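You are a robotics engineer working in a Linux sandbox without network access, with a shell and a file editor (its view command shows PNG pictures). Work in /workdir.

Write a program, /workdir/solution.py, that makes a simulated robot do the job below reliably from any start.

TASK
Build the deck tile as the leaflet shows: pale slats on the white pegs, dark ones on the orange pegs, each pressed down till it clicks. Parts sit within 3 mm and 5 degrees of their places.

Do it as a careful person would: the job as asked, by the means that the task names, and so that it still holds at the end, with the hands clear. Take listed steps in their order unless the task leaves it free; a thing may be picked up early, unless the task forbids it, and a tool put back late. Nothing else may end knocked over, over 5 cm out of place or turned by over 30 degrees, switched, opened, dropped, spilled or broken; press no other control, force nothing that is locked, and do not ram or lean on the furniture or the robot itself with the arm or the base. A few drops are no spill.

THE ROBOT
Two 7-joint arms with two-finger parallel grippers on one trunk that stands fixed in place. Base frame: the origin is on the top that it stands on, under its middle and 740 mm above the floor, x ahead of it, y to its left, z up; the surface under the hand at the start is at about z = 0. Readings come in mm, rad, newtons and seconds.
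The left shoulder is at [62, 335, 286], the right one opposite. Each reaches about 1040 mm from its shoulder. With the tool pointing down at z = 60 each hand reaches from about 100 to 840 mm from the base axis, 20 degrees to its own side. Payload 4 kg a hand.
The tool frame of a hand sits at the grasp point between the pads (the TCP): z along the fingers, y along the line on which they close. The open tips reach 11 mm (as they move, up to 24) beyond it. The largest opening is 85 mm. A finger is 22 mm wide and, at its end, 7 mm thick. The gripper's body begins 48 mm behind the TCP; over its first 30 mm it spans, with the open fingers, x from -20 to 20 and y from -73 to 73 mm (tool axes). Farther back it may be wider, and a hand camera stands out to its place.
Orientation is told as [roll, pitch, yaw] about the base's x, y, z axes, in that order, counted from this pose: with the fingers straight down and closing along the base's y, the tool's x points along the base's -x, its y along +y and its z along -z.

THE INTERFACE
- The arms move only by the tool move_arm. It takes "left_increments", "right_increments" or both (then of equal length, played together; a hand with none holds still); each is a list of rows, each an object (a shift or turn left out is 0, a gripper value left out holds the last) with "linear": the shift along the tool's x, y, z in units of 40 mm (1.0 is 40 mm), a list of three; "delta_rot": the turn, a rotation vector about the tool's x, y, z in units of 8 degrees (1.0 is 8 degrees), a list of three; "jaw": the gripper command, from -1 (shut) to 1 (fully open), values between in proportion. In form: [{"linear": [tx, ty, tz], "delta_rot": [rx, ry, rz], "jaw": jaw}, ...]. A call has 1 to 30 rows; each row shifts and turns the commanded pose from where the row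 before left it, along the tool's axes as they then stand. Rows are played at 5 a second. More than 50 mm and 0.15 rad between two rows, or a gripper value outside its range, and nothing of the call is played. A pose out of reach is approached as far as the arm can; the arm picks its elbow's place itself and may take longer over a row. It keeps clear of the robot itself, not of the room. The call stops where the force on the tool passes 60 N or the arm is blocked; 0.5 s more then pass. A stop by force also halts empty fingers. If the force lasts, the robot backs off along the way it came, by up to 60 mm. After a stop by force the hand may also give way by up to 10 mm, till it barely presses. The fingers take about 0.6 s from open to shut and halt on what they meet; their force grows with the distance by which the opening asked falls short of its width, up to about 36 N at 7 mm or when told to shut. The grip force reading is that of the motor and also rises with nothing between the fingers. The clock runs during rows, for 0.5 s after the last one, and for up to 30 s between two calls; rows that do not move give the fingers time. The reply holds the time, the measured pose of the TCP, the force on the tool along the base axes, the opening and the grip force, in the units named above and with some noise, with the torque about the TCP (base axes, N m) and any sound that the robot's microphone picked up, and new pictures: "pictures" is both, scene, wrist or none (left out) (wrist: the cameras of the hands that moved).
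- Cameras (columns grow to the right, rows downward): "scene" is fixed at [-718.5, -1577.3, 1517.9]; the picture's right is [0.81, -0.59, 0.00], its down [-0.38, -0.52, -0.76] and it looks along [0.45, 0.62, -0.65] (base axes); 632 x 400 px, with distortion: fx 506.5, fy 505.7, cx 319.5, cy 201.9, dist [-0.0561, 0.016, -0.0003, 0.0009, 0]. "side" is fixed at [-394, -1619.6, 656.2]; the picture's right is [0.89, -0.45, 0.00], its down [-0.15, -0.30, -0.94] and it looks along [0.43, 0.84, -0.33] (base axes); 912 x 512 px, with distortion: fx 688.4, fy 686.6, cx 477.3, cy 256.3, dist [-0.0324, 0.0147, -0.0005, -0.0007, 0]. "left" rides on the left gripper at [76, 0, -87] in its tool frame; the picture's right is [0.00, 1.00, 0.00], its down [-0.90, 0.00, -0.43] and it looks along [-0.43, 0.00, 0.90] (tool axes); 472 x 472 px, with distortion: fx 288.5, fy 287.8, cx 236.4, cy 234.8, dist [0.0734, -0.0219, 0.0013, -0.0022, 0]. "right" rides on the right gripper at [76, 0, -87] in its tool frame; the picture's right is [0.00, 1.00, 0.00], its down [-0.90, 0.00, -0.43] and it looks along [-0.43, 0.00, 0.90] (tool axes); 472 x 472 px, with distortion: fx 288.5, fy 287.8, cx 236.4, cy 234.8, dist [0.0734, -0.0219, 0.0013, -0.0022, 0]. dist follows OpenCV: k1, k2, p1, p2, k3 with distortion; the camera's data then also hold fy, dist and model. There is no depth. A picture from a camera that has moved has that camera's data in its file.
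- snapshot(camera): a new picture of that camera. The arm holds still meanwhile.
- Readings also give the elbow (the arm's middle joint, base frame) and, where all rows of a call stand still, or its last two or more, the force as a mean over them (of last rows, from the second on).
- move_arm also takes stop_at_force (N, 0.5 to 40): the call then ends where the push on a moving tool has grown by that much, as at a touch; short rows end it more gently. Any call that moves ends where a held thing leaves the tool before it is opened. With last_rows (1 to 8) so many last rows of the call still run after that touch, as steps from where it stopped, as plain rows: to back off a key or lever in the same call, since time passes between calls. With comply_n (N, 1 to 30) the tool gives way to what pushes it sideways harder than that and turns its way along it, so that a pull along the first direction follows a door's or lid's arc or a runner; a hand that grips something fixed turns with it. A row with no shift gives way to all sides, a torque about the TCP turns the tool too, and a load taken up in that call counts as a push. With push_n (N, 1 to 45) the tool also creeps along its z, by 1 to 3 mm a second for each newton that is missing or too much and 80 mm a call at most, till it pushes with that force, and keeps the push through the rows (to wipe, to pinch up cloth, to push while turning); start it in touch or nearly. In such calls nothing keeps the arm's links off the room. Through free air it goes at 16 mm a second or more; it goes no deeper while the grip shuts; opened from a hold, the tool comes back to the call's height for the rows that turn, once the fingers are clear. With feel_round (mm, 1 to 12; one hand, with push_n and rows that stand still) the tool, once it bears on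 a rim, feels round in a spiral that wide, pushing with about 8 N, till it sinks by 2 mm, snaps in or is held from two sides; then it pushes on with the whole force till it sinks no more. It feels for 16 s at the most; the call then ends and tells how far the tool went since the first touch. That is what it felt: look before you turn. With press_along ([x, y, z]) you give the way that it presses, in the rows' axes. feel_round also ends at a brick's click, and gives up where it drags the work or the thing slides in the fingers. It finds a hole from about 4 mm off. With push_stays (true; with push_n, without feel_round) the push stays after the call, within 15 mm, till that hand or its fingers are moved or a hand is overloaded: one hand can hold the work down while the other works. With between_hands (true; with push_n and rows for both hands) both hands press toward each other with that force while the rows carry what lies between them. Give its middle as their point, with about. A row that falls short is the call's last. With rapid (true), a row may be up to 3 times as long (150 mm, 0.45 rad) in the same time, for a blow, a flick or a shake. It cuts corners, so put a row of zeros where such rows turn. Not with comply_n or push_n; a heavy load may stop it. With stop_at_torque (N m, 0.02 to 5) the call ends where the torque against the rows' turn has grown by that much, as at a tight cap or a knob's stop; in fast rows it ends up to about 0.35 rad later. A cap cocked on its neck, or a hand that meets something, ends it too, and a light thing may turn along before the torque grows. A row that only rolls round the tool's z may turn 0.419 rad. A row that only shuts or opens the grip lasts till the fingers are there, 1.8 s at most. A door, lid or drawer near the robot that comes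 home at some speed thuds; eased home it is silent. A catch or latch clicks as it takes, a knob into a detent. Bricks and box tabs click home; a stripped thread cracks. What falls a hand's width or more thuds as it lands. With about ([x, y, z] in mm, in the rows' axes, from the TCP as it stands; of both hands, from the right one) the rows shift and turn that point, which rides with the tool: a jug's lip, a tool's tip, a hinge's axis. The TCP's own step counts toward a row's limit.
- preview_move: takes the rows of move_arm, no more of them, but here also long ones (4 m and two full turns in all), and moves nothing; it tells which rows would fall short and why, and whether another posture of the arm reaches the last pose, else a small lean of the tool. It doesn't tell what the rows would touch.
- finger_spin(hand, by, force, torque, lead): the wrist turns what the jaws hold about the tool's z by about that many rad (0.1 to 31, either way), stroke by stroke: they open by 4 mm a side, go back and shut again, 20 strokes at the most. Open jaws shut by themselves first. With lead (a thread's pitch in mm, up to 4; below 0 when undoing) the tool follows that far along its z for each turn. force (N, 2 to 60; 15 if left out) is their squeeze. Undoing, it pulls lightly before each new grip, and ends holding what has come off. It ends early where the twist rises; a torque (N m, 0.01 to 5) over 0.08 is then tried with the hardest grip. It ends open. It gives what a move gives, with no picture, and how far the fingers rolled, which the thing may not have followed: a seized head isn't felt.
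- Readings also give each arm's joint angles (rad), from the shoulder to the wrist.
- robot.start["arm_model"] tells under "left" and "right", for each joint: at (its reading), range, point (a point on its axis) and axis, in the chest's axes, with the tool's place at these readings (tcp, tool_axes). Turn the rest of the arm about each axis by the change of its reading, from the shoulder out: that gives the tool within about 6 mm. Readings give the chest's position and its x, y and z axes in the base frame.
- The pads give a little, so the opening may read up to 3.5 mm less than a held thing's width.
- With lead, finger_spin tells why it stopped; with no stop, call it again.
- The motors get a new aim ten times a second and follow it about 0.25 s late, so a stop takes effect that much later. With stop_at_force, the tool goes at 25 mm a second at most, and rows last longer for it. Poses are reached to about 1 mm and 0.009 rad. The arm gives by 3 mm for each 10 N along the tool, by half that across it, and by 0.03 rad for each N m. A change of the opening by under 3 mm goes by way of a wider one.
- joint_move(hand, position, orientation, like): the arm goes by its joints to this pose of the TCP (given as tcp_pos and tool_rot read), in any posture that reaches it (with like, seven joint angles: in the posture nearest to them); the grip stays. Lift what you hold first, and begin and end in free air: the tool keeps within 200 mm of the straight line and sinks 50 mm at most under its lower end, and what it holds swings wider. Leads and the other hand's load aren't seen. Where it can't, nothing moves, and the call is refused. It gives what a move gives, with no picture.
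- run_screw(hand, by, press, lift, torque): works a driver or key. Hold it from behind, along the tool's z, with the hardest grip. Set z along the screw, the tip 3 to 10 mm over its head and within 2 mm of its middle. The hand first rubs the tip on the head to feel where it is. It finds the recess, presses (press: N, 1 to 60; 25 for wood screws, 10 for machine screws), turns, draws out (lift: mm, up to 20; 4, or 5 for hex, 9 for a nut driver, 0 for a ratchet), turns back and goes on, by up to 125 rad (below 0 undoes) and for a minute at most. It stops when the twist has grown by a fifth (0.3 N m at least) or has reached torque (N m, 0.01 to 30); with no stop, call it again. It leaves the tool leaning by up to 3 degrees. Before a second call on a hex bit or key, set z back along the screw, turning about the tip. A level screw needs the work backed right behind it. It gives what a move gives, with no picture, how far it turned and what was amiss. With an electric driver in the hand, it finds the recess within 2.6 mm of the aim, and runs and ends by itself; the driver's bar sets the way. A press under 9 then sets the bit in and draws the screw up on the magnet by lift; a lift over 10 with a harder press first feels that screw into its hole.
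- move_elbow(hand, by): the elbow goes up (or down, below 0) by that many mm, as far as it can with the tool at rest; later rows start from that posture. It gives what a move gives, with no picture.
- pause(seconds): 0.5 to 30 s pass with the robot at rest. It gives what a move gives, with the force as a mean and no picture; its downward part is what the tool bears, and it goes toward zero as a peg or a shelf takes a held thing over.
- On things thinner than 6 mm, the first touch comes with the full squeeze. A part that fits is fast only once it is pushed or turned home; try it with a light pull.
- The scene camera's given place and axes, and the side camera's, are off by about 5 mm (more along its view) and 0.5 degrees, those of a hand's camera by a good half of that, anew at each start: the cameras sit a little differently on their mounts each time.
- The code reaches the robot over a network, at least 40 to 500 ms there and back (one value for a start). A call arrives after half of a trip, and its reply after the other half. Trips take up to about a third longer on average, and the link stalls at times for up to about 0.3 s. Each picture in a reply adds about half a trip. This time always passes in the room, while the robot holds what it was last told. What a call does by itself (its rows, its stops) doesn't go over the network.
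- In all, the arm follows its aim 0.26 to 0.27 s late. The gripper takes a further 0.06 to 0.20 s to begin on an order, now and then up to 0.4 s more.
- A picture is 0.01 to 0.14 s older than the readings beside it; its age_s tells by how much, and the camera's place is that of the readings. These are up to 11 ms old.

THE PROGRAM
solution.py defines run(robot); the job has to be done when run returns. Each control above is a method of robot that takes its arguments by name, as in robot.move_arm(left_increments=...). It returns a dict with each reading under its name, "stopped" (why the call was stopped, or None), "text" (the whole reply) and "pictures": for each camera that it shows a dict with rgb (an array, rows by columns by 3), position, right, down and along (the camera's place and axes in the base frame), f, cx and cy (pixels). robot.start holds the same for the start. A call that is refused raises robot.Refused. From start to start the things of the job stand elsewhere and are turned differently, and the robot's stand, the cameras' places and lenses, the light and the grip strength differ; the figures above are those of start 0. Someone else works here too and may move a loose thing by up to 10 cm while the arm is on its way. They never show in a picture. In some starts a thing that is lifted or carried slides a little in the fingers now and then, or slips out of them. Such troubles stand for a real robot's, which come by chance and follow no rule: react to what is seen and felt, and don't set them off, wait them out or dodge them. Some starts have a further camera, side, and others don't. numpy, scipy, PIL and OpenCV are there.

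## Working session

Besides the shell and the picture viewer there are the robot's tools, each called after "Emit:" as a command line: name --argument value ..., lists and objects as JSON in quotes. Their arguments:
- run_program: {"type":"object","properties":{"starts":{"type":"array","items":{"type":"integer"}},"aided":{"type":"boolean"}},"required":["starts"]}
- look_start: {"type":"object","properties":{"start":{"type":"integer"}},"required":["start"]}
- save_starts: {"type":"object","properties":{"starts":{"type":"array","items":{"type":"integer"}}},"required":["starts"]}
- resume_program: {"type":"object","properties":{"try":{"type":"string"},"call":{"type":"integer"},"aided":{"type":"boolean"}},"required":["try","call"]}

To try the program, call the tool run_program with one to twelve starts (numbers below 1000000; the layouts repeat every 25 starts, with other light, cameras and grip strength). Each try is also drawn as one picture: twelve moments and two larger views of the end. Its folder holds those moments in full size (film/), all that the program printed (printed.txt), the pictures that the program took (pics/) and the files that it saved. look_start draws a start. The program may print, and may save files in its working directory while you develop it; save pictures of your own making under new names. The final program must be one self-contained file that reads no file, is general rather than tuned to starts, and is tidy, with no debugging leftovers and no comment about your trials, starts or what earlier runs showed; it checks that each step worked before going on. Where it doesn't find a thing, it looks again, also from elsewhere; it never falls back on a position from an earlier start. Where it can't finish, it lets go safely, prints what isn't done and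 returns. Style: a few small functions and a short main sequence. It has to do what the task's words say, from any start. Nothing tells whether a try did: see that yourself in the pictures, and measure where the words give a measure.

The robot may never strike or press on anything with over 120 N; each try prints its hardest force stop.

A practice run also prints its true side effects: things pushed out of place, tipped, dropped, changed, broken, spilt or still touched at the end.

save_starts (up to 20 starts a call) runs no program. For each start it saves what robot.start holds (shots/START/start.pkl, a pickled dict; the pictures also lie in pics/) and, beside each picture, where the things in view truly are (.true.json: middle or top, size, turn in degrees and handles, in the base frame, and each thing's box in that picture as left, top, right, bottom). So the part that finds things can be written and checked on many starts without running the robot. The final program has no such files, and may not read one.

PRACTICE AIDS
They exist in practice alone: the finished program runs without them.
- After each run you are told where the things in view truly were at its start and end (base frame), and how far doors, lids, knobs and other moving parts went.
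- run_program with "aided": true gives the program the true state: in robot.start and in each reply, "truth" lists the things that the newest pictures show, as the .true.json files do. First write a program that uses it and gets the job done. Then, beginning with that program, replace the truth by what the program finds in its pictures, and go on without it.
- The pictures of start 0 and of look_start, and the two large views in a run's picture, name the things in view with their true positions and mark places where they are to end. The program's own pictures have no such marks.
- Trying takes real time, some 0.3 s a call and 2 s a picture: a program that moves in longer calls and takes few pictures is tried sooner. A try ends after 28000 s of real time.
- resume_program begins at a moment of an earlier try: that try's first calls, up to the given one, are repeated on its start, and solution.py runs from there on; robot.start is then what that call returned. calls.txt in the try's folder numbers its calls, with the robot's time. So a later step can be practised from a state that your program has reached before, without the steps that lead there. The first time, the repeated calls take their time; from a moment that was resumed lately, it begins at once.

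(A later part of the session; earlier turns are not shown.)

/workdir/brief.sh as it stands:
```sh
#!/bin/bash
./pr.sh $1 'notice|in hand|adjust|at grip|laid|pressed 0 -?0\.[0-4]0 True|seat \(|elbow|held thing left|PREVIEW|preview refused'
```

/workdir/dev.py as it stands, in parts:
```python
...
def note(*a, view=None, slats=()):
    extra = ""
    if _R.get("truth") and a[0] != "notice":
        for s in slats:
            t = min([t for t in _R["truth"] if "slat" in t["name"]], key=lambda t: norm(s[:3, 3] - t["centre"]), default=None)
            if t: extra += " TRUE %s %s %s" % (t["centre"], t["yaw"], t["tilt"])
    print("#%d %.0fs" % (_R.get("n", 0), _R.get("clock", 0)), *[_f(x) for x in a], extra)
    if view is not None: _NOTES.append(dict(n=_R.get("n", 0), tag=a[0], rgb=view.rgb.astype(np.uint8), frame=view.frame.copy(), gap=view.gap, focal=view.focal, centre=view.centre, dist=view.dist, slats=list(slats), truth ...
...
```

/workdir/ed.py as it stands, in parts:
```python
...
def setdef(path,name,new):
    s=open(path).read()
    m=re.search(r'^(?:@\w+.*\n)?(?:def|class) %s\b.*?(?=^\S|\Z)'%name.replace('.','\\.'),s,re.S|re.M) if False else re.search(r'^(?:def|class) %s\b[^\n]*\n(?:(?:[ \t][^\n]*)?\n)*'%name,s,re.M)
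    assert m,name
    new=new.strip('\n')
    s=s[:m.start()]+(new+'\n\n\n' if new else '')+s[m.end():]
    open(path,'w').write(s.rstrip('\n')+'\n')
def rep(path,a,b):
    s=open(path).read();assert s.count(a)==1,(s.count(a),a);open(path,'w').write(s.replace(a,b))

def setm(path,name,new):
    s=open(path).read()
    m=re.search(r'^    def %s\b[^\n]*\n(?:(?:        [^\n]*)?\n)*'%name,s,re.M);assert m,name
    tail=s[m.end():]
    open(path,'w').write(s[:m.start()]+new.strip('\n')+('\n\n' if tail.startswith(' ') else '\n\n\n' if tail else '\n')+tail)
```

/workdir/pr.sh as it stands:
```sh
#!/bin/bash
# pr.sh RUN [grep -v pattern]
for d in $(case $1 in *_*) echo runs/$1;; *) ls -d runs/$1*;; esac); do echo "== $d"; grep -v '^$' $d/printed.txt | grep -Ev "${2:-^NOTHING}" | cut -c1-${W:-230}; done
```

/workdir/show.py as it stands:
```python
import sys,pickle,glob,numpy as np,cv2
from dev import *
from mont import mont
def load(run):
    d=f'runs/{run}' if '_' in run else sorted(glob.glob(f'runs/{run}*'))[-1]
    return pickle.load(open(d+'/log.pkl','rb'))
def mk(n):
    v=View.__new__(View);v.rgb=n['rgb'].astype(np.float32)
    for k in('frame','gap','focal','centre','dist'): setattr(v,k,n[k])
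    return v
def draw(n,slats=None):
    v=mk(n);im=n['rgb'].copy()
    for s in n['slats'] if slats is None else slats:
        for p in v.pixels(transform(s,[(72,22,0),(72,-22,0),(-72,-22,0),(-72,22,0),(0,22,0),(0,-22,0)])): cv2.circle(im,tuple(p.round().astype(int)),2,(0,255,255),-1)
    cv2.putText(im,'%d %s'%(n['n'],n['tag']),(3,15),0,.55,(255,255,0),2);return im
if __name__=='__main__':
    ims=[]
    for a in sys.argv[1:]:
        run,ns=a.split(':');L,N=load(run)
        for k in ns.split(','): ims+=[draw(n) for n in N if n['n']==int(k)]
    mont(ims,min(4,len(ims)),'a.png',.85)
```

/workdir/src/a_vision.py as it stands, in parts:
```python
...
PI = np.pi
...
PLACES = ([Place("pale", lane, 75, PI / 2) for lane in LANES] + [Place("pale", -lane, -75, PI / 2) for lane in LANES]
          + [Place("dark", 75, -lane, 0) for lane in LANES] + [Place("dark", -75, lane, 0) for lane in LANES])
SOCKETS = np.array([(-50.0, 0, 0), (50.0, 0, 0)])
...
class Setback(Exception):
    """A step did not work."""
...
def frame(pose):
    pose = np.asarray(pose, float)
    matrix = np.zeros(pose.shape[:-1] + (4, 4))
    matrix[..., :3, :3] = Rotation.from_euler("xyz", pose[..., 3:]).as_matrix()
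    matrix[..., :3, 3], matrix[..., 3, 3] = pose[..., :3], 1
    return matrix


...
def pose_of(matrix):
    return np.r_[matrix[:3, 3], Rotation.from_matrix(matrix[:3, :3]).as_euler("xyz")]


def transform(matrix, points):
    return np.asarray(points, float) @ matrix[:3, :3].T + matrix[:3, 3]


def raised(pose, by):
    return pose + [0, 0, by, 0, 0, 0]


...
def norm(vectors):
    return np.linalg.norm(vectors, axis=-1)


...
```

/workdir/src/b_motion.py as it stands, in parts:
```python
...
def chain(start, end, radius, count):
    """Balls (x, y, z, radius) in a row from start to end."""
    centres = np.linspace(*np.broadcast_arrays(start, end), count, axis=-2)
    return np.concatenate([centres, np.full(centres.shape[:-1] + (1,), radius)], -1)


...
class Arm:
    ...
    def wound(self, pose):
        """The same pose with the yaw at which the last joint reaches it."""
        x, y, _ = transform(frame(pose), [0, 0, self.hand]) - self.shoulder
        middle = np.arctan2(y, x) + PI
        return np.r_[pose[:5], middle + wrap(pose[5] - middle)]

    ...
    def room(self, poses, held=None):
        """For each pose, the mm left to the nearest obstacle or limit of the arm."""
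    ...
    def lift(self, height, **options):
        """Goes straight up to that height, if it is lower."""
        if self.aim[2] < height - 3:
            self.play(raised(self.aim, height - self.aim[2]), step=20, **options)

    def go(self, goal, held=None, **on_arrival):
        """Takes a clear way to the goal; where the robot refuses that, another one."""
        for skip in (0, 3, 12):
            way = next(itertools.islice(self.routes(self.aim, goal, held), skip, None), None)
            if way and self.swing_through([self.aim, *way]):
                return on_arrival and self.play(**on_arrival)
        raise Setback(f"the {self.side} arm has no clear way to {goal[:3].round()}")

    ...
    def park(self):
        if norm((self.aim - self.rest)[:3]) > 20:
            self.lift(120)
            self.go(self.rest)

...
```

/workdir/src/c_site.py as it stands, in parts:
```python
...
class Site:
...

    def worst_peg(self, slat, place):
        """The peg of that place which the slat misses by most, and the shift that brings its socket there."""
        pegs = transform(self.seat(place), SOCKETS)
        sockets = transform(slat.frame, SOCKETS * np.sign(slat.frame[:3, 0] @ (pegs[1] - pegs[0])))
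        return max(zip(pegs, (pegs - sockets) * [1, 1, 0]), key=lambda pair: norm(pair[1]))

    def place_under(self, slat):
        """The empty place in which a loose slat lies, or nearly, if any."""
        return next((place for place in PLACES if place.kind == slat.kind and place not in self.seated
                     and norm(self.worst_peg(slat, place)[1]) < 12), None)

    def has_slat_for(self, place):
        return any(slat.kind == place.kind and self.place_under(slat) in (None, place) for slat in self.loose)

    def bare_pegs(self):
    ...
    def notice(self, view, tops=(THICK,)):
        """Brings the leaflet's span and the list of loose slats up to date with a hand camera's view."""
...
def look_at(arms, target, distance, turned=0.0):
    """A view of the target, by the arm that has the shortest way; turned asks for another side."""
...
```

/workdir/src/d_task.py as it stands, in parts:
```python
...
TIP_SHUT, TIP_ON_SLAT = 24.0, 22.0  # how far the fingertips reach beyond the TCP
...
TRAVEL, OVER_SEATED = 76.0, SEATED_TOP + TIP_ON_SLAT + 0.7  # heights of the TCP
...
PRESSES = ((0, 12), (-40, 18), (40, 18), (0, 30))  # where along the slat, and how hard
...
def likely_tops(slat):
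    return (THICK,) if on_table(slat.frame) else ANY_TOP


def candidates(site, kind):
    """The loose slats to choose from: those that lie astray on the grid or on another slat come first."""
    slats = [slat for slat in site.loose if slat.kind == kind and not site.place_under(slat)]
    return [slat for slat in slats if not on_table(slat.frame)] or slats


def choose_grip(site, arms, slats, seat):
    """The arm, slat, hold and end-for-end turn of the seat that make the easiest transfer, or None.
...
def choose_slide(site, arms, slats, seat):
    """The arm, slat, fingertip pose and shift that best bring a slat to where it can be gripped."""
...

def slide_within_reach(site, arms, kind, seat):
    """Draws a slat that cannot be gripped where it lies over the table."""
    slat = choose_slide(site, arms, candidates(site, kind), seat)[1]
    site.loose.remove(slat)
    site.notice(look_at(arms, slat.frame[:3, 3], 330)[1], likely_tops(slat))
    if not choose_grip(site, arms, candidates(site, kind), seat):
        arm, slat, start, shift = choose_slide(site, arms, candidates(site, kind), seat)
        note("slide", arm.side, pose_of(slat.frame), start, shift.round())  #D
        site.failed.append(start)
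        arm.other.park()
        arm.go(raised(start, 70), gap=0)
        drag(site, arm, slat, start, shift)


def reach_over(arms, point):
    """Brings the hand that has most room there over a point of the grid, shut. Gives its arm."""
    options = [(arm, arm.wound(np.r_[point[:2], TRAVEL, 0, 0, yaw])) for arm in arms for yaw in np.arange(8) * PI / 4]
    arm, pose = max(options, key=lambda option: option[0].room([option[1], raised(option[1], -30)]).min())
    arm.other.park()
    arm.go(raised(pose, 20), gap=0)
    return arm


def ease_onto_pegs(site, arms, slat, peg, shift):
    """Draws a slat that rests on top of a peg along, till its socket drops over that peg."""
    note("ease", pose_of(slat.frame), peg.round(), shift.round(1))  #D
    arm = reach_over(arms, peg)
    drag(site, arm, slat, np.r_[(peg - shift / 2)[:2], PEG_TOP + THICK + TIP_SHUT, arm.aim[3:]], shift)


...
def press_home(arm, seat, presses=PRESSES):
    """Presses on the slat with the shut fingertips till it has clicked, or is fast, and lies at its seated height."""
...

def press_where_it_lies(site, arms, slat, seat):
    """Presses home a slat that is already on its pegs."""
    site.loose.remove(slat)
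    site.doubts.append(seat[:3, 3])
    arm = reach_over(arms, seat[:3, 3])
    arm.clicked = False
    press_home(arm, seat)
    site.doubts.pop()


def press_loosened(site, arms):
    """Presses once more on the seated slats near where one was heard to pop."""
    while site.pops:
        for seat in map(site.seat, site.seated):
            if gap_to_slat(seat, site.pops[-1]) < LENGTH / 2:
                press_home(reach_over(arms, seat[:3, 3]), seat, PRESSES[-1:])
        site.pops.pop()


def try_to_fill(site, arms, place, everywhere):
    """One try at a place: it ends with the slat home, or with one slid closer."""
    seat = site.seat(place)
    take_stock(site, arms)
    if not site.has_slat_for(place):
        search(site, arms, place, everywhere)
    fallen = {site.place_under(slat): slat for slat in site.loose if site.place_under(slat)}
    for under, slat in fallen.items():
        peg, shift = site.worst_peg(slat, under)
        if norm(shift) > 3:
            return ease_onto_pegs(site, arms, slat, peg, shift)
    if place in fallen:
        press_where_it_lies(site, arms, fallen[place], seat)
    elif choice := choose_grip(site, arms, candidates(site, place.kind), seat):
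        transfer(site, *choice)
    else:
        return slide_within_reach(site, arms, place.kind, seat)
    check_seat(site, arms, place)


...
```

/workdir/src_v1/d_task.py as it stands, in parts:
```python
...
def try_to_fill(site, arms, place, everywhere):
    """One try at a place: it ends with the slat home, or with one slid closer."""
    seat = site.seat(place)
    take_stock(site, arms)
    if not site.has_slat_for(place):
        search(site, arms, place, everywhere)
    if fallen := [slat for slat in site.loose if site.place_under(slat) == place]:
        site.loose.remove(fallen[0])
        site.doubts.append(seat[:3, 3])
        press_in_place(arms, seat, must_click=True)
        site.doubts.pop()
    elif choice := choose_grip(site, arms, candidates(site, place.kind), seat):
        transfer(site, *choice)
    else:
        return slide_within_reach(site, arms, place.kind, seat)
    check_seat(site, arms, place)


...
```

Emit:
run_program --starts '[21,2,22]' --aided true

```text
start 21: the program ran to its end; ended at 1321 s after 624 calls; force stops 0; side effects: none; picture: runs/014_start21/film.png
truly, at the start (base frame, mm): pale tile slat middle [241.0, 149.0, 8.0], turned -9.0 degrees; pale tile slat middle [156.0, 239.0, 8.0], turned 170.0 degrees; pale tile slat middle [288.0, 345.0, 8.0], turned -174.0 degrees; pale tile slat middle [431.0, 149.0, 8.0], turned 15.0 degrees; pale tile slat middle [403.0, 246.0, 8.0], turned -1.0 degrees; pale tile slat middle [535.0, 320.0, 8.0], turned 76.0 degrees; dark tile slat middle [234.0, -317.0, 8.0], turned 76.0 degrees; dark tile slat middle [188.0, -398.0, 8.0], turned -89.0 degrees; dark tile slat middle [193.0, -517.0, 8.0], turned -134.0 degrees; dark tile slat middle [414.0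, -310.0, 8.0], turned -102.0 degrees; dark tile slat middle [374.0, -450.0, 8.0], turned 3.0 degrees; dark tile slat middle [506.0, -459.0, 8.0], turned 12.0 degrees; leaflet middle [636.0, -85.0, 133.0], turned -90.0 degrees; tile grid middle [350.0, -85.0, 9.0], turned -90.0 degrees
truly, at the end (base frame, mm): pale tile slat middle [376.0, -10.0, 17.0], turned -90.0 degrees; pale tile slat middle [276.0, -161.0, 17.0], turned 90.0 degrees; pale tile slat middle [326.0, -161.0, 17.0], turned -90.0 degrees; pale tile slat middle [426.0, -10.0, 17.0], turned 90.0 degrees; pale tile slat middle [476.0, -10.0, 17.0], turned -90.0 degrees; pale tile slat middle [226.0, -161.0, 17.0], turned 90.0 degrees; dark tile slat middle [426.0, -160.0, 17.0], turned 90.0 degrees; dark tile slat middle [276.0, -61.0, 17.0], turned -90.0 degrees; dark tile slat middle [276.0, 39.0, 17.0], turned -90.0 degrees; dark tile slat middle [426.0, -210.0, 17.0], turned -90.0 degrees; dark tile slat middle [426.0, -110.0, 17.0], turned 90.0 degrees; dark tile slat middle [276.0, -11.0, 17.0], turned 90.0 degrees

start 2: the program ran to its end; ended at 1574 s after 779 calls; force stops 0; side effects: none; picture: runs/014_start2/film.png
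truly, at the start (base frame, mm): pale tile slat middle [332.0, 442.0, 8.0], turned -11.0 degrees; pale tile slat middle [149.0, 507.0, 8.0], turned 9.0 degrees; pale tile slat middle [212.0, 699.0, 8.0], turned 90.0 degrees; pale tile slat middle [585.0, 685.0, 8.0], turned -99.0 degrees; pale tile slat middle [547.0, 568.0, 8.0], turned 1.0 degrees; pale tile slat middle [359.0, 638.0, 8.0], turned -73.0 degrees; dark tile slat middle [153.0, -8.0, 8.0], turned -94.0 degrees; dark tile slat middle [165.0, -97.0, 8.0], turned 89.0 degrees; dark tile slat middle [324.0, -217.0, 8.0], turned -165.0 degrees; dark tile slat middle [405.0, -8.0, 8.0], turned -79.0 degrees; dark tile slat middle [505.0, -87.0, 8.0], turned -90.0 degrees; dark tile slat middle [472.0, -190.0, 8.0], turned 90.0 degrees; tile grid middle [350.0, 215.0, 9.0], turned -90.0 degrees; leaflet middle [634.0, 178.0, 133.0], turned -91.0 degrees
truly, at the end (base frame, mm): pale tile slat middle [426.0, 290.0, 17.0], turned -90.0 degrees; pale tile slat middle [276.0, 140.0, 17.0], turned 90.0 degrees; pale tile slat middle [326.0, 140.0, 17.0], turned 90.0 degrees; pale tile slat middle [476.0, 290.0, 17.0], turned -90.0 degrees; pale tile slat middle [376.0, 290.0, 17.0], turned 90.0 degrees; pale tile slat middle [226.0, 140.0, 17.0], turned -90.0 degrees; dark tile slat middle [276.0, 340.0, 17.0], turned -90.0 degrees; dark tile slat middle [276.0, 290.0, 17.0], turned 90.0 degrees; dark tile slat middle [276.0, 240.0, 17.0], turned -90.0 degrees; dark tile slat middle [426.0, 140.0, 17.0], turned -90.0 degrees; dark tile slat middle [426.0, 90.0, 17.0], turned -90.0 degrees; dark tile slat middle [426.0, 190.0, 17.0], turned 90.0 degrees; long side slat middle [378.0, -775.0, 31.0], turned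 -90.0 degrees; long side slat middle [326.0, -775.0, 31.0], turned -90.0 degrees; long side slat middle [274.0, -775.0, 31.0], turned -90.0 degrees; handle bar middle [460.0, -775.0, 9.0], turned -89.0 degrees

start 22: the program ran to its end; ended at 1167 s after 509 calls; force stops 0; side effects: none; picture: runs/014_start22/film.png
truly, at the start (base frame, mm): pale tile slat middle [151.0, 247.0, 8.0], turned -4.0 degrees; pale tile slat middle [208.0, 317.0, 8.0], turned 5.0 degrees; pale tile slat middle [249.0, 452.0, 8.0], turned -77.0 degrees; pale tile slat middle [440.0, 247.0, 8.0], turned -7.0 degrees; pale tile slat middle [439.0, 339.0, 8.0], turned 15.0 degrees; pale tile slat middle [438.0, 464.0, 8.0], turned 174.0 degrees; dark tile slat middle [151.0, -203.0, 8.0], turned -107.0 degrees; dark tile slat middle [266.0, -291.0, 8.0], turned -85.0 degrees; dark tile slat middle [341.0, -427.0, 8.0], turned 86.0 degrees; dark tile slat middle [409.0, -202.0, 8.0], turned -88.0 degrees; dark tile slat middle [531.0, -289.0, 8.0], turned -78.0 degrees; dark tile slat middle [566.0, -460.0, 8.0], turned -165.0 degrees; leaflet middle [638.0, 39.0, 133.0], turned -88.0 degrees; tile grid middle [350.0, 15.0, 9.0], turned -90.0 degrees
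truly, at the end (base frame, mm): pale tile slat middle [226.0, -60.0, 17.0], turned 90.0 degrees; pale tile slat middle [376.0, 90.0, 17.0], turned 90.0 degrees; pale tile slat middle [324.0, -60.0, 22.0], turned -92.0 degrees; pale tile slat middle [426.0, 90.0, 17.0], turned -90.0 degrees; pale tile slat middle [476.0, 90.0, 17.0], turned 90.0 degrees; pale tile slat middle [276.0, -60.0, 17.0], turned 90.0 degrees; dark tile slat middle [151.0, -203.0, 8.0], turned -107.0 degrees; dark tile slat middle [266.0, -291.0, 8.0], turned -85.0 degrees; dark tile slat middle [341.0, -427.0, 8.0], turned 86.0 degrees; dark tile slat middle [409.0, -202.0, 8.0], turned -88.0 degrees; dark tile slat middle [531.0, -289.0, 8.0], turned -78.0 degrees; dark tile slat middle [566.0, -460.0, 8.0], turned -165.0 degrees
```

```bash
cd /workdir; ./brief.sh 014 | grep -v '^cpu\|slide \|SETBACK' | cut -c1-120 | uniq | head -150
```

```text
== runs/014_start2
#46 120s FAULT [-3.7 5.0 0.0|0.0 0.0 3.6] 
#56 136s pressed 0 8.60 False 
Slat 1: the slat did not click home.
#89 192s FAULT [-0.0 -2.4 0.0|0.0 0.0 -2.7] 
#100 209s pressed 0 5.80 False 
Slat 2: the slat did not click home.
#105 216s ease [477.9 289.5 32.5|-0.5 0.1 86.5] [474. 340.  25.] [-6.4  0.5 -0. ] 
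#130 260s FAULT [0.0 -3.8 0.0|0.0 0.0 -4.3] 
#166 328s FAULT [-0.0 4.1 0.0|0.0 0.0 -4.7] 
#178 352s pressed 0 5.60 False 
Slat 4: the slat did not click home.
#183 359s ease [271.1 140.4 26.5|-0.0 -0.1 85.0] [274.  90.  25.] [ 7.7 -0.8 -0. ] 
#197 391s ease [276.2 139.5 26.7|-0.1 0.2 88.6] [274. 190.  25.] [-3.   0.3 -0. ] 
Slat 5: the slat is not between the fingers.
#251 493s FAULT [-0.0 -3.0 0.0|0.0 0.0 3.4] 
Slat 5: something lies in the slat's way.
#325 638s FAULT [0.0 -1.6 0.0|0.0 0.0 6.3] 
#338 660s pressed 0 5.80 False 
Slat 6: the slat did not click home.
#343 667s ease [328.3 140.5 28.6|-0.0 1.5 93.9] [325.  90.  25.] [-6.4 -0.6 -0. ] 
#368 732s FAULT [-0.0 -0.9 0.0|0.0 0.0 7.8] 
#377 746s pressed 0 8.50 False 
Slat 7: the slat did not click home.
#382 752s ease [424.9 139.8 37.0|-0.1 -2.9 7.8] [375. 140.  25.] [-0.2  7.2 -0. ] 
Slat 7: the slat is no longer where it was.
#399 818s ease [423.2 146.1 31.1|-0.8 -5.2 6.6] [475. 140.  25.] [  2.6 -11.7  -0. ] 
#417 860s ease [425.6 138.9 26.4|0.0 0.0 2.0] [375. 140.  25.] [-0.4  3.1 -0. ] 
Slat 7: the slat is no longer under the fingertips.
#451 926s FAULT [-0.0 4.5 0.0|0.0 0.0 5.1] 
#462 942s pressed 0 5.50 False 
Slat 8: the slat did not click home.
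#472 960s pressed 0 5.70 False 
Slat 8: the slat did not click home.
#477 966s ease [424.2 91.6 30.7|-1.1 -2.9 2.1] [475.  90.  25.] [ 0.7 -3.3 -0. ] 
#521 1061s FAULT [-3.9 -2.3 0.0|0.0 0.0 3.0] 
#532 1079s pressed 0 8.50 False 
Slat 9: the slat did not click home.
#537 1085s ease [421.4 187.8 37.4|-1.9 -2.1 2.9] [375. 191.  25.] [ 3.4  5.3 -0. ] 
#571 1160s FAULT [0.0 -3.9 0.0|0.0 0.0 4.4] 
#583 1181s pressed 0 5.90 False 
Slat 10: the slat did not click home.
#588 1187s ease [276.0 287.5 28.7|-0.0 1.2 3.8] [224. 290.  25.] [-1.7  6.2 -0. ] 
#613 1236s FAULT [-0.0 2.6 0.0|0.0 0.0 3.0] 
#624 1256s pressed 0 5.80 False 
Slat 11: the slat did not click home.
#639 1280s ease [272.3 341.7 24.7|0.0 -1.6 2.6] [325. 341.  25.] [ 2.5 -3.5 -0. ] 
#655 1316s ease [271.1 342.6 24.3|-0.1 -2.2 2.4] [325. 341.  25.] [ 3.7 -4.1 -0. ] 
#709 1418s FAULT [4.6 2.6 0.0|0.0 0.0 -3.0] 
Slat 12: something lies in the slat's way.
Slat 12: the slat is no longer where it was.
Done: all 12 slats are clicked home.
== runs/014_start21
Slat 1: the slat is not between the fingers.
#56 147s FAULT [0.0 -3.3 0.0|0.0 0.0 -3.7] 
#66 169s pressed 0 5.70 False 
Slat 1: the slat did not click home.
#71 176s ease [428.3 -10.7 28.9|-0.0 -1.5 86.1] [424.  40.  25.] [-7.8  1.3 -0. ] 
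Slat 2: the slat is no longer where it was.
#101 241s FAULT [-0.0 3.9 0.0|0.0 0.0 -3.3] 
#111 262s pressed 0 5.90 False 
Slat 2: the slat did not click home.
#116 270s ease [479.9 -11.4 28.6|-0.0 -1.2 85.1] [474.  41.  25.] [-10.    2.4  -0. ] 
#141 330s FAULT [0.0 -4.1 0.0|0.0 0.0 4.7] 
#151 350s pressed 0 9.50 False 
Slat 3: the slat did not click home.
#156 358s ease [376.4 -11.1 28.3|-0.0 -1.1 94.2] [375. -61.  25.] [-5.5  0.  -0. ] 
#165 377s ease [377.3 -10.5 26.6|0.1 -0.2 93.0] [375. -61.  25.] [-5.4 -0.5 -0. ] 
#201 452s FAULT [-0.0 3.2 0.0|0.0 0.0 3.6] 
#212 473s pressed 0 5.90 False 
Slat 4: the slat did not click home.
#217 481s ease [271.9 -161.7 35.2|-1.6 -6.6 93.8] [ 275. -111.   25.] [ 6.6  1.6 -0. ] 
#261 571s FAULT [-1.7 4.4 0.0|0.0 0.0 5.0] 
#273 594s pressed 0 5.70 False 
Slat 5: the slat did not click home.
#310 663s FAULT [-0.0 3.0 0.0|0.0 0.0 3.5] 
#322 690s pressed 0 5.90 False 
Slat 6: the slat did not click home.
#327 697s ease [322.6 -161.3 26.6|-0.2 0.1 92.9] [ 325. -110.   25.] [ 4.5  1.5 -0. ] 
#352 759s FAULT [-0.0 -2.4 0.0|0.0 0.0 2.7] 
#362 777s pressed 0 5.70 False 
Slat 7: the slat did not click home.
#367 785s ease [425.0 -158.7 29.2|0.0 -1.6 3.2] [ 475. -159.   25.] [ 0.3 -3.6 -0. ] 
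#399 856s FAULT [0.0 -7.4 0.0|0.0 0.0 0.6] 
Slat 8: something lies in the slat's way.
#442 950s FAULT [-0.0 -4.1 0.0|0.0 0.0 -4.7] 
#453 970s pressed 0 10.00 False 
Slat 9: the slat did not click home.
#458 977s ease [424.5 -108.8 38.4|-2.9 3.9 175.2] [ 375. -110.   25.] [ 0.1 -5.7 -0. ] 
#499 1070s FAULT [-0.0 3.8 0.0|0.0 0.0 4.3] 
#511 1092s pressed 0 6.20 False 
Slat 10: the slat did not click home.
#516 1099s ease [276.4 -14.4 29.2|-0.0 1.3 5.3] [224. -11.  25.] [-2.8  8.1 -0. ] 
#559 1193s FAULT [-0.0 3.4 0.0|0.0 0.0 1.4] 
#604 1283s FAULT [-0.0 -4.2 0.0|0.0 0.0 -4.8] 
Done: all 12 slats are clicked home.
== runs/014_start22
#47 134s FAULT [0.0 -2.7 0.0|0.0 0.0 3.1] 
#57 154s pressed 0 5.80 False 
Slat 1: the slat did not click home.
#62 162s ease [427.9 91.3 34.0|-0.4 6.2 93.0] [424.  40.  25.] [-6.2 -1.4 -0. ] 
#88 220s FAULT [3.4 -2.1 0.0|0.0 0.0 6.8] 
#98 243s pressed 0 8.90 False 
Slat 2: the slat did not click home.
#103 251s ease [469.7 92.8 22.9|-0.0 -1.0 90.1] [474. 140.  25.] [ 4.7 -2.3  0. ] 
#141 345s ease [469.5 92.4 20.7|0.0 0.3 90.2] [474. 140.  25.] [ 4.9 -1.9  0. ] 
Slat 2: the slat is no longer under the fingertips.
#186 446s FAULT [-0.0 4.1 0.0|0.0 0.0 -1.1] 
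#196 469s pressed 0 8.30 False 
Slat 3: the slat did not click home.
Slat 3: the slat is no longer where it was.
#241 572s FAULT [0.0 -3.0 0.0|0.0 0.0 3.5] 
#253 596s pressed 0 6.00 False 
Slat 4: the slat did not click home.
#258 604s ease [278.1 -58.4 33.3|-0.4 6.1 93.8] [ 275. -110.   25.] [-6.8 -2.  -0. ] 
#295 680s FAULT [0.9 -4.0 0.0|0.0 0.0 -4.6] 
#306 704s pressed 0 5.80 False 
Slat 5: the slat did not click home.
#311 715s ease [220.1 -57.2 32.1|2.5 5.7 83.3] [ 225. -110.   25.] [10.4 -3.1 -0. ] 
#332 761s ease [225.9 -61.3 34.9|1.5 1.5 85.8] [225. -10.  25.] [-4.7  1.7 -0. ] 
#341 787s ease [221.9 -57.3 31.2|0.3 5.2 86.2] [ 225. -110.   25.] [ 6.2 -2.8 -0. ] 
#350 812s ease [226.6 -59.9 31.0|1.6 -1.9 88.2] [225. -10.  25.] [-3.4  0.2 -0. ] 
#388 903s FAULT [-2.2 4.0 0.0|0.0 0.0 -4.6] 
#400 927s pressed 0 8.20 False 
Slat 6: the slat did not click home.
#405 935s ease [325.4 -63.8 36.9|0.4 -2.9 86.8] [325. -10.  25.] [-3.3  3.9 -0. ] 
#420 979s pressed 0 5.60 False 
Slat 6: the slat did not click home.
#430 1001s pressed 0 5.50 False 
Slat 6: the slat did not click home.
#440 1022s pressed 0 5.80 False 
Slat 6: the slat did not click home.
#450 1043s pressed 0 5.50 False 
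Slat 6: the slat did not click home.
#460 1065s pressed 0 5.60 False 
Slat 6: the slat did not click home.
#470 1086s pressed 0 5.60 False 
Slat 6: the slat did not click home.
#480 1107s pressed 0 5.70 False 
Slat 6: the slat did not click home.
#490 1127s pressed 0 5.60 False 
Slat 6: the slat did not click home.
#500 1149s pressed 0 5.70 False 
Slat 6: the slat did not click home.
Not done: slat 6 could not be fitted; 7 of the 12 slats are not fitted.
```

```bash
cd /workdir && python3 - <<'E'
from ed import *
P='src/c_site.py'
setm(P,'worst_peg','''
    def misses(self, slat, place):
        """How far the slat's two sockets are off the pegs of that place, in the axes of its seat."""
        lying = np.linalg.inv(self.seat(place)) @ slat.frame
        return (transform(lying, SOCKETS * np.sign(lying[0, 0])) - SOCKETS) * [1, 1, 0]
''')
setm(P,'place_under','''
    def place_under(self, slat):
        """The empty place onto whose pegs a loose slat has sunk, if any; for the next place, near them will do."""
        for place, play in zip(PLACES[len(self.seated):], itertools.chain([12], itertools.repeat(3.5))):
            if place.kind == slat.kind and norm(self.misses(slat, place)).max() < play:
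                return place
        return None
''')
P='src/d_task.py'
setdef(P,'drag','''
def drag(arm, start, shift):
    """Sets the shut fingertips on a slat, at about the start pose, and draws it along. Tells whether they met it."""
    arm.play(raised(start, 15), step=20, settle=True)
    met = arm.play(raised(start, -6), step=2, stop_at_force=3)
    if met:
        bearing = raised(arm.aim, -3)
        arm.play(bearing, bearing + np.r_[shift, 0, 0, 0], step=min(10, norm(shift) / 5))
    arm.lift(start[2] + 15)
    return met
''')
setdef(P,'slide_within_reach','''
def slide_within_reach(site, arms, kind, seat):
    """Draws a slat that cannot be gripped where it lies over the table."""
    slat = choose_slide(site, arms, candidates(site, kind), seat)[1]
    site.loose.remove(slat)
    site.notice(look_at(arms, slat.frame[:3, 3], 330)[1], likely_tops(slat))
    if choose_grip(site, arms, candidates(site, kind), seat):
        return
    arm, slat, start, shift = choose_slide(site, arms, candidates(site, kind), seat)
    note("slide", arm.side, pose_of(slat.frame), start, shift.round())  #D
    site.failed.append(start)
    arm.other.park()
    arm.go(raised(start, 70), gap=0)
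    site.loose.remove(slat)
    site.doubts.append(slat.frame[:3, 3])
    if not drag(arm, start, shift):
        raise Setback("the slat is no longer under the fingertips")
    arm.lift(start[2] + 70)
    site.doubts[-1] += shift
''')
setdef(P,'ease_onto_pegs','')
setdef(P,'reach_over','')
setdef(P,'press_where_it_lies','''
def reach_over(arms, seat):
    """Brings the hand that has most room there over the seat, shut. Gives its arm."""
    options = [(arm, arm.wound(np.r_[seat[:2, 3], TRAVEL, 0, 0, yaw])) for arm in arms for yaw in np.arange(8) * PI / 4]
    arm, pose = max(options, key=lambda option: option[0].room([option[1], raised(option[1], -30)]).min())
    arm.other.park()
    arm.go(raised(pose, 20), gap=0)
    return arm


def ease_home(site, arms, slat, place):
    """Presses home a slat that lies in its place, first drawing along any end that rests on top of its peg."""
    seat, misses = site.seat(place), site.misses(slat, place)
    note("ease", pose_of(slat.frame), misses.round(1).tolist())  #D
    site.loose.remove(slat)
    site.doubts.append(seat[:3, 3])
    arm = reach_over(arms, seat)
    arm.clicked = False
    for end, free in zip(np.argsort(norm(misses)), ([1, 1, 0], [0, 1, 0])):
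        shift = -misses[end] * free * (1 + 2.5 / max(norm(misses[end] * free), 0.01))
        tcp = transform(seat, SOCKETS[end] - shift / 2 + [0, 0, TIP_SHUT + 10])
        met = drag(arm, np.r_[tcp, arm.aim[3:]], seat[:3, :3] @ shift)
        note("eased", end, met)  #D
    press_home(arm, seat)
    site.doubts.pop()
''')
rep(P,'        met = drag(arm, np.r_[tcp','        drag(arm, np.r_[tcp');rep(P,'        note("eased", end, met)  #D\n','')
rep(P,'reach_over(arms, seat[:3, 3]), seat, PRESSES','reach_over(arms, seat), seat, PRESSES')
rep(P,'''    fallen = {site.place_under(slat): slat for slat in site.loose if site.place_under(slat)}
    for under, slat in fallen.items():
        peg, shift = site.worst_peg(slat, under)
        if norm(shift) > 3:
            return ease_onto_pegs(site, arms, slat, peg, shift)
    if place in fallen:
        press_where_it_lies(site, arms, fallen[place], seat)
''','''    if fallen := [slat for slat in site.loose if site.place_under(slat) == place]:
        ease_home(site, arms, fallen[0], place)
''')
E
python3 build.py; ./pr.sh 014_start22 | sed -n '/#98 /,/#186/p' | grep -v "adjust\|in hand" | cut -c1-180; python3 show.py 014_start22:101,102,103,109,110,111,112,113,114,115,116
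```

```text
1183 lines
#98 243s pressed 0 8.90 False 
#99 244s SETBACK [473.2 91.7 71.3|0.2 0.0 277.0] 0.20 None 
Slat 2: the slat did not click home.
#103 251s notice [-185.  235.] ((p [469.7 92.8 22.9|-0.0 -1.0 90.1])) 
#103 251s ease [469.7 92.8 22.9|-0.0 -1.0 90.1] [474. 140.  25.] [ 4.7 -2.3  0. ] 
#122 296s notice [-185.  235.] ((p [502.0 92.7 27.3|2.9 -4.4 91.6])) 
#124 301s notice [-185.  235.] ((p [469.5 92.4 20.7|0.0 0.3 90.2]) (p [503.3 94.2 20.8|0.2 -0.2 90.7])) 
#124 301s slide left [503.3 94.2 20.8|0.2 -0.2 90.7] [506.4 92.6 46.9|0.0 17.2 152.0] [  0. 240.   0.] 
#141 345s notice [-185.  235.] ((p [247.4 452.6 16.2|-0.1 -0.6 102.4]) (p [438.4 463.4 16.7|-0.1 -0.2 174.6])) 
#141 345s ease [469.5 92.4 20.7|0.0 0.3 90.2] [474. 140.  25.] [ 4.9 -1.9  0. ] 
Slat 2: the slat is no longer under the fingertips.
#158 382s notice [-185.  235.] ((p [502.3 176.9 32.6|-1.0 6.2 89.4])) 
#160 392s notice [-185.  235.] ((p [504.7 178.1 27.0|0.0 1.9 90.1])) 
#162 397s at grip right [504.3 178.6 36.3|-0.1 -2.0 270.2] [0.3 0.6 -10.8|-0.0 0.5 179.9] 0.33  TRUE [505.0, 178.0, 16.0] 90.0 3
#169 411s laid [473.8 89.8 48.4|0.2 1.9 269.9] slat [473.7 90.1 36.5|-0.0 -0.0 89.9] seat [474.3 90.4 25.0|0.0 0.0 90.0] False 
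#174 420s pressed 0 0.00 True 
#178 427s seat (pale 125 75 1.57) [-0.7 -0.6 0.7|-0.0 -0.0 -0.3] 0.43  TRUE [475.0, 90.0, 17.0] 90.0 0
#182 438s notice [-185.  235.] ((p [207.4 317.5 17.2|-0.0 -0.2 4.9])) 
#184 443s at grip right [207.7 318.1 25.2|-0.1 -0.1 184.7] [1.0 0.7 -9.0|-0.1 -0.5 -179.8] 0.21  TRUE [208.0, 317.0, 8.0] 5.0 0
#186 446s FAULT [-0.0 4.1 0.0|0.0 0.0 -1.1] 
```

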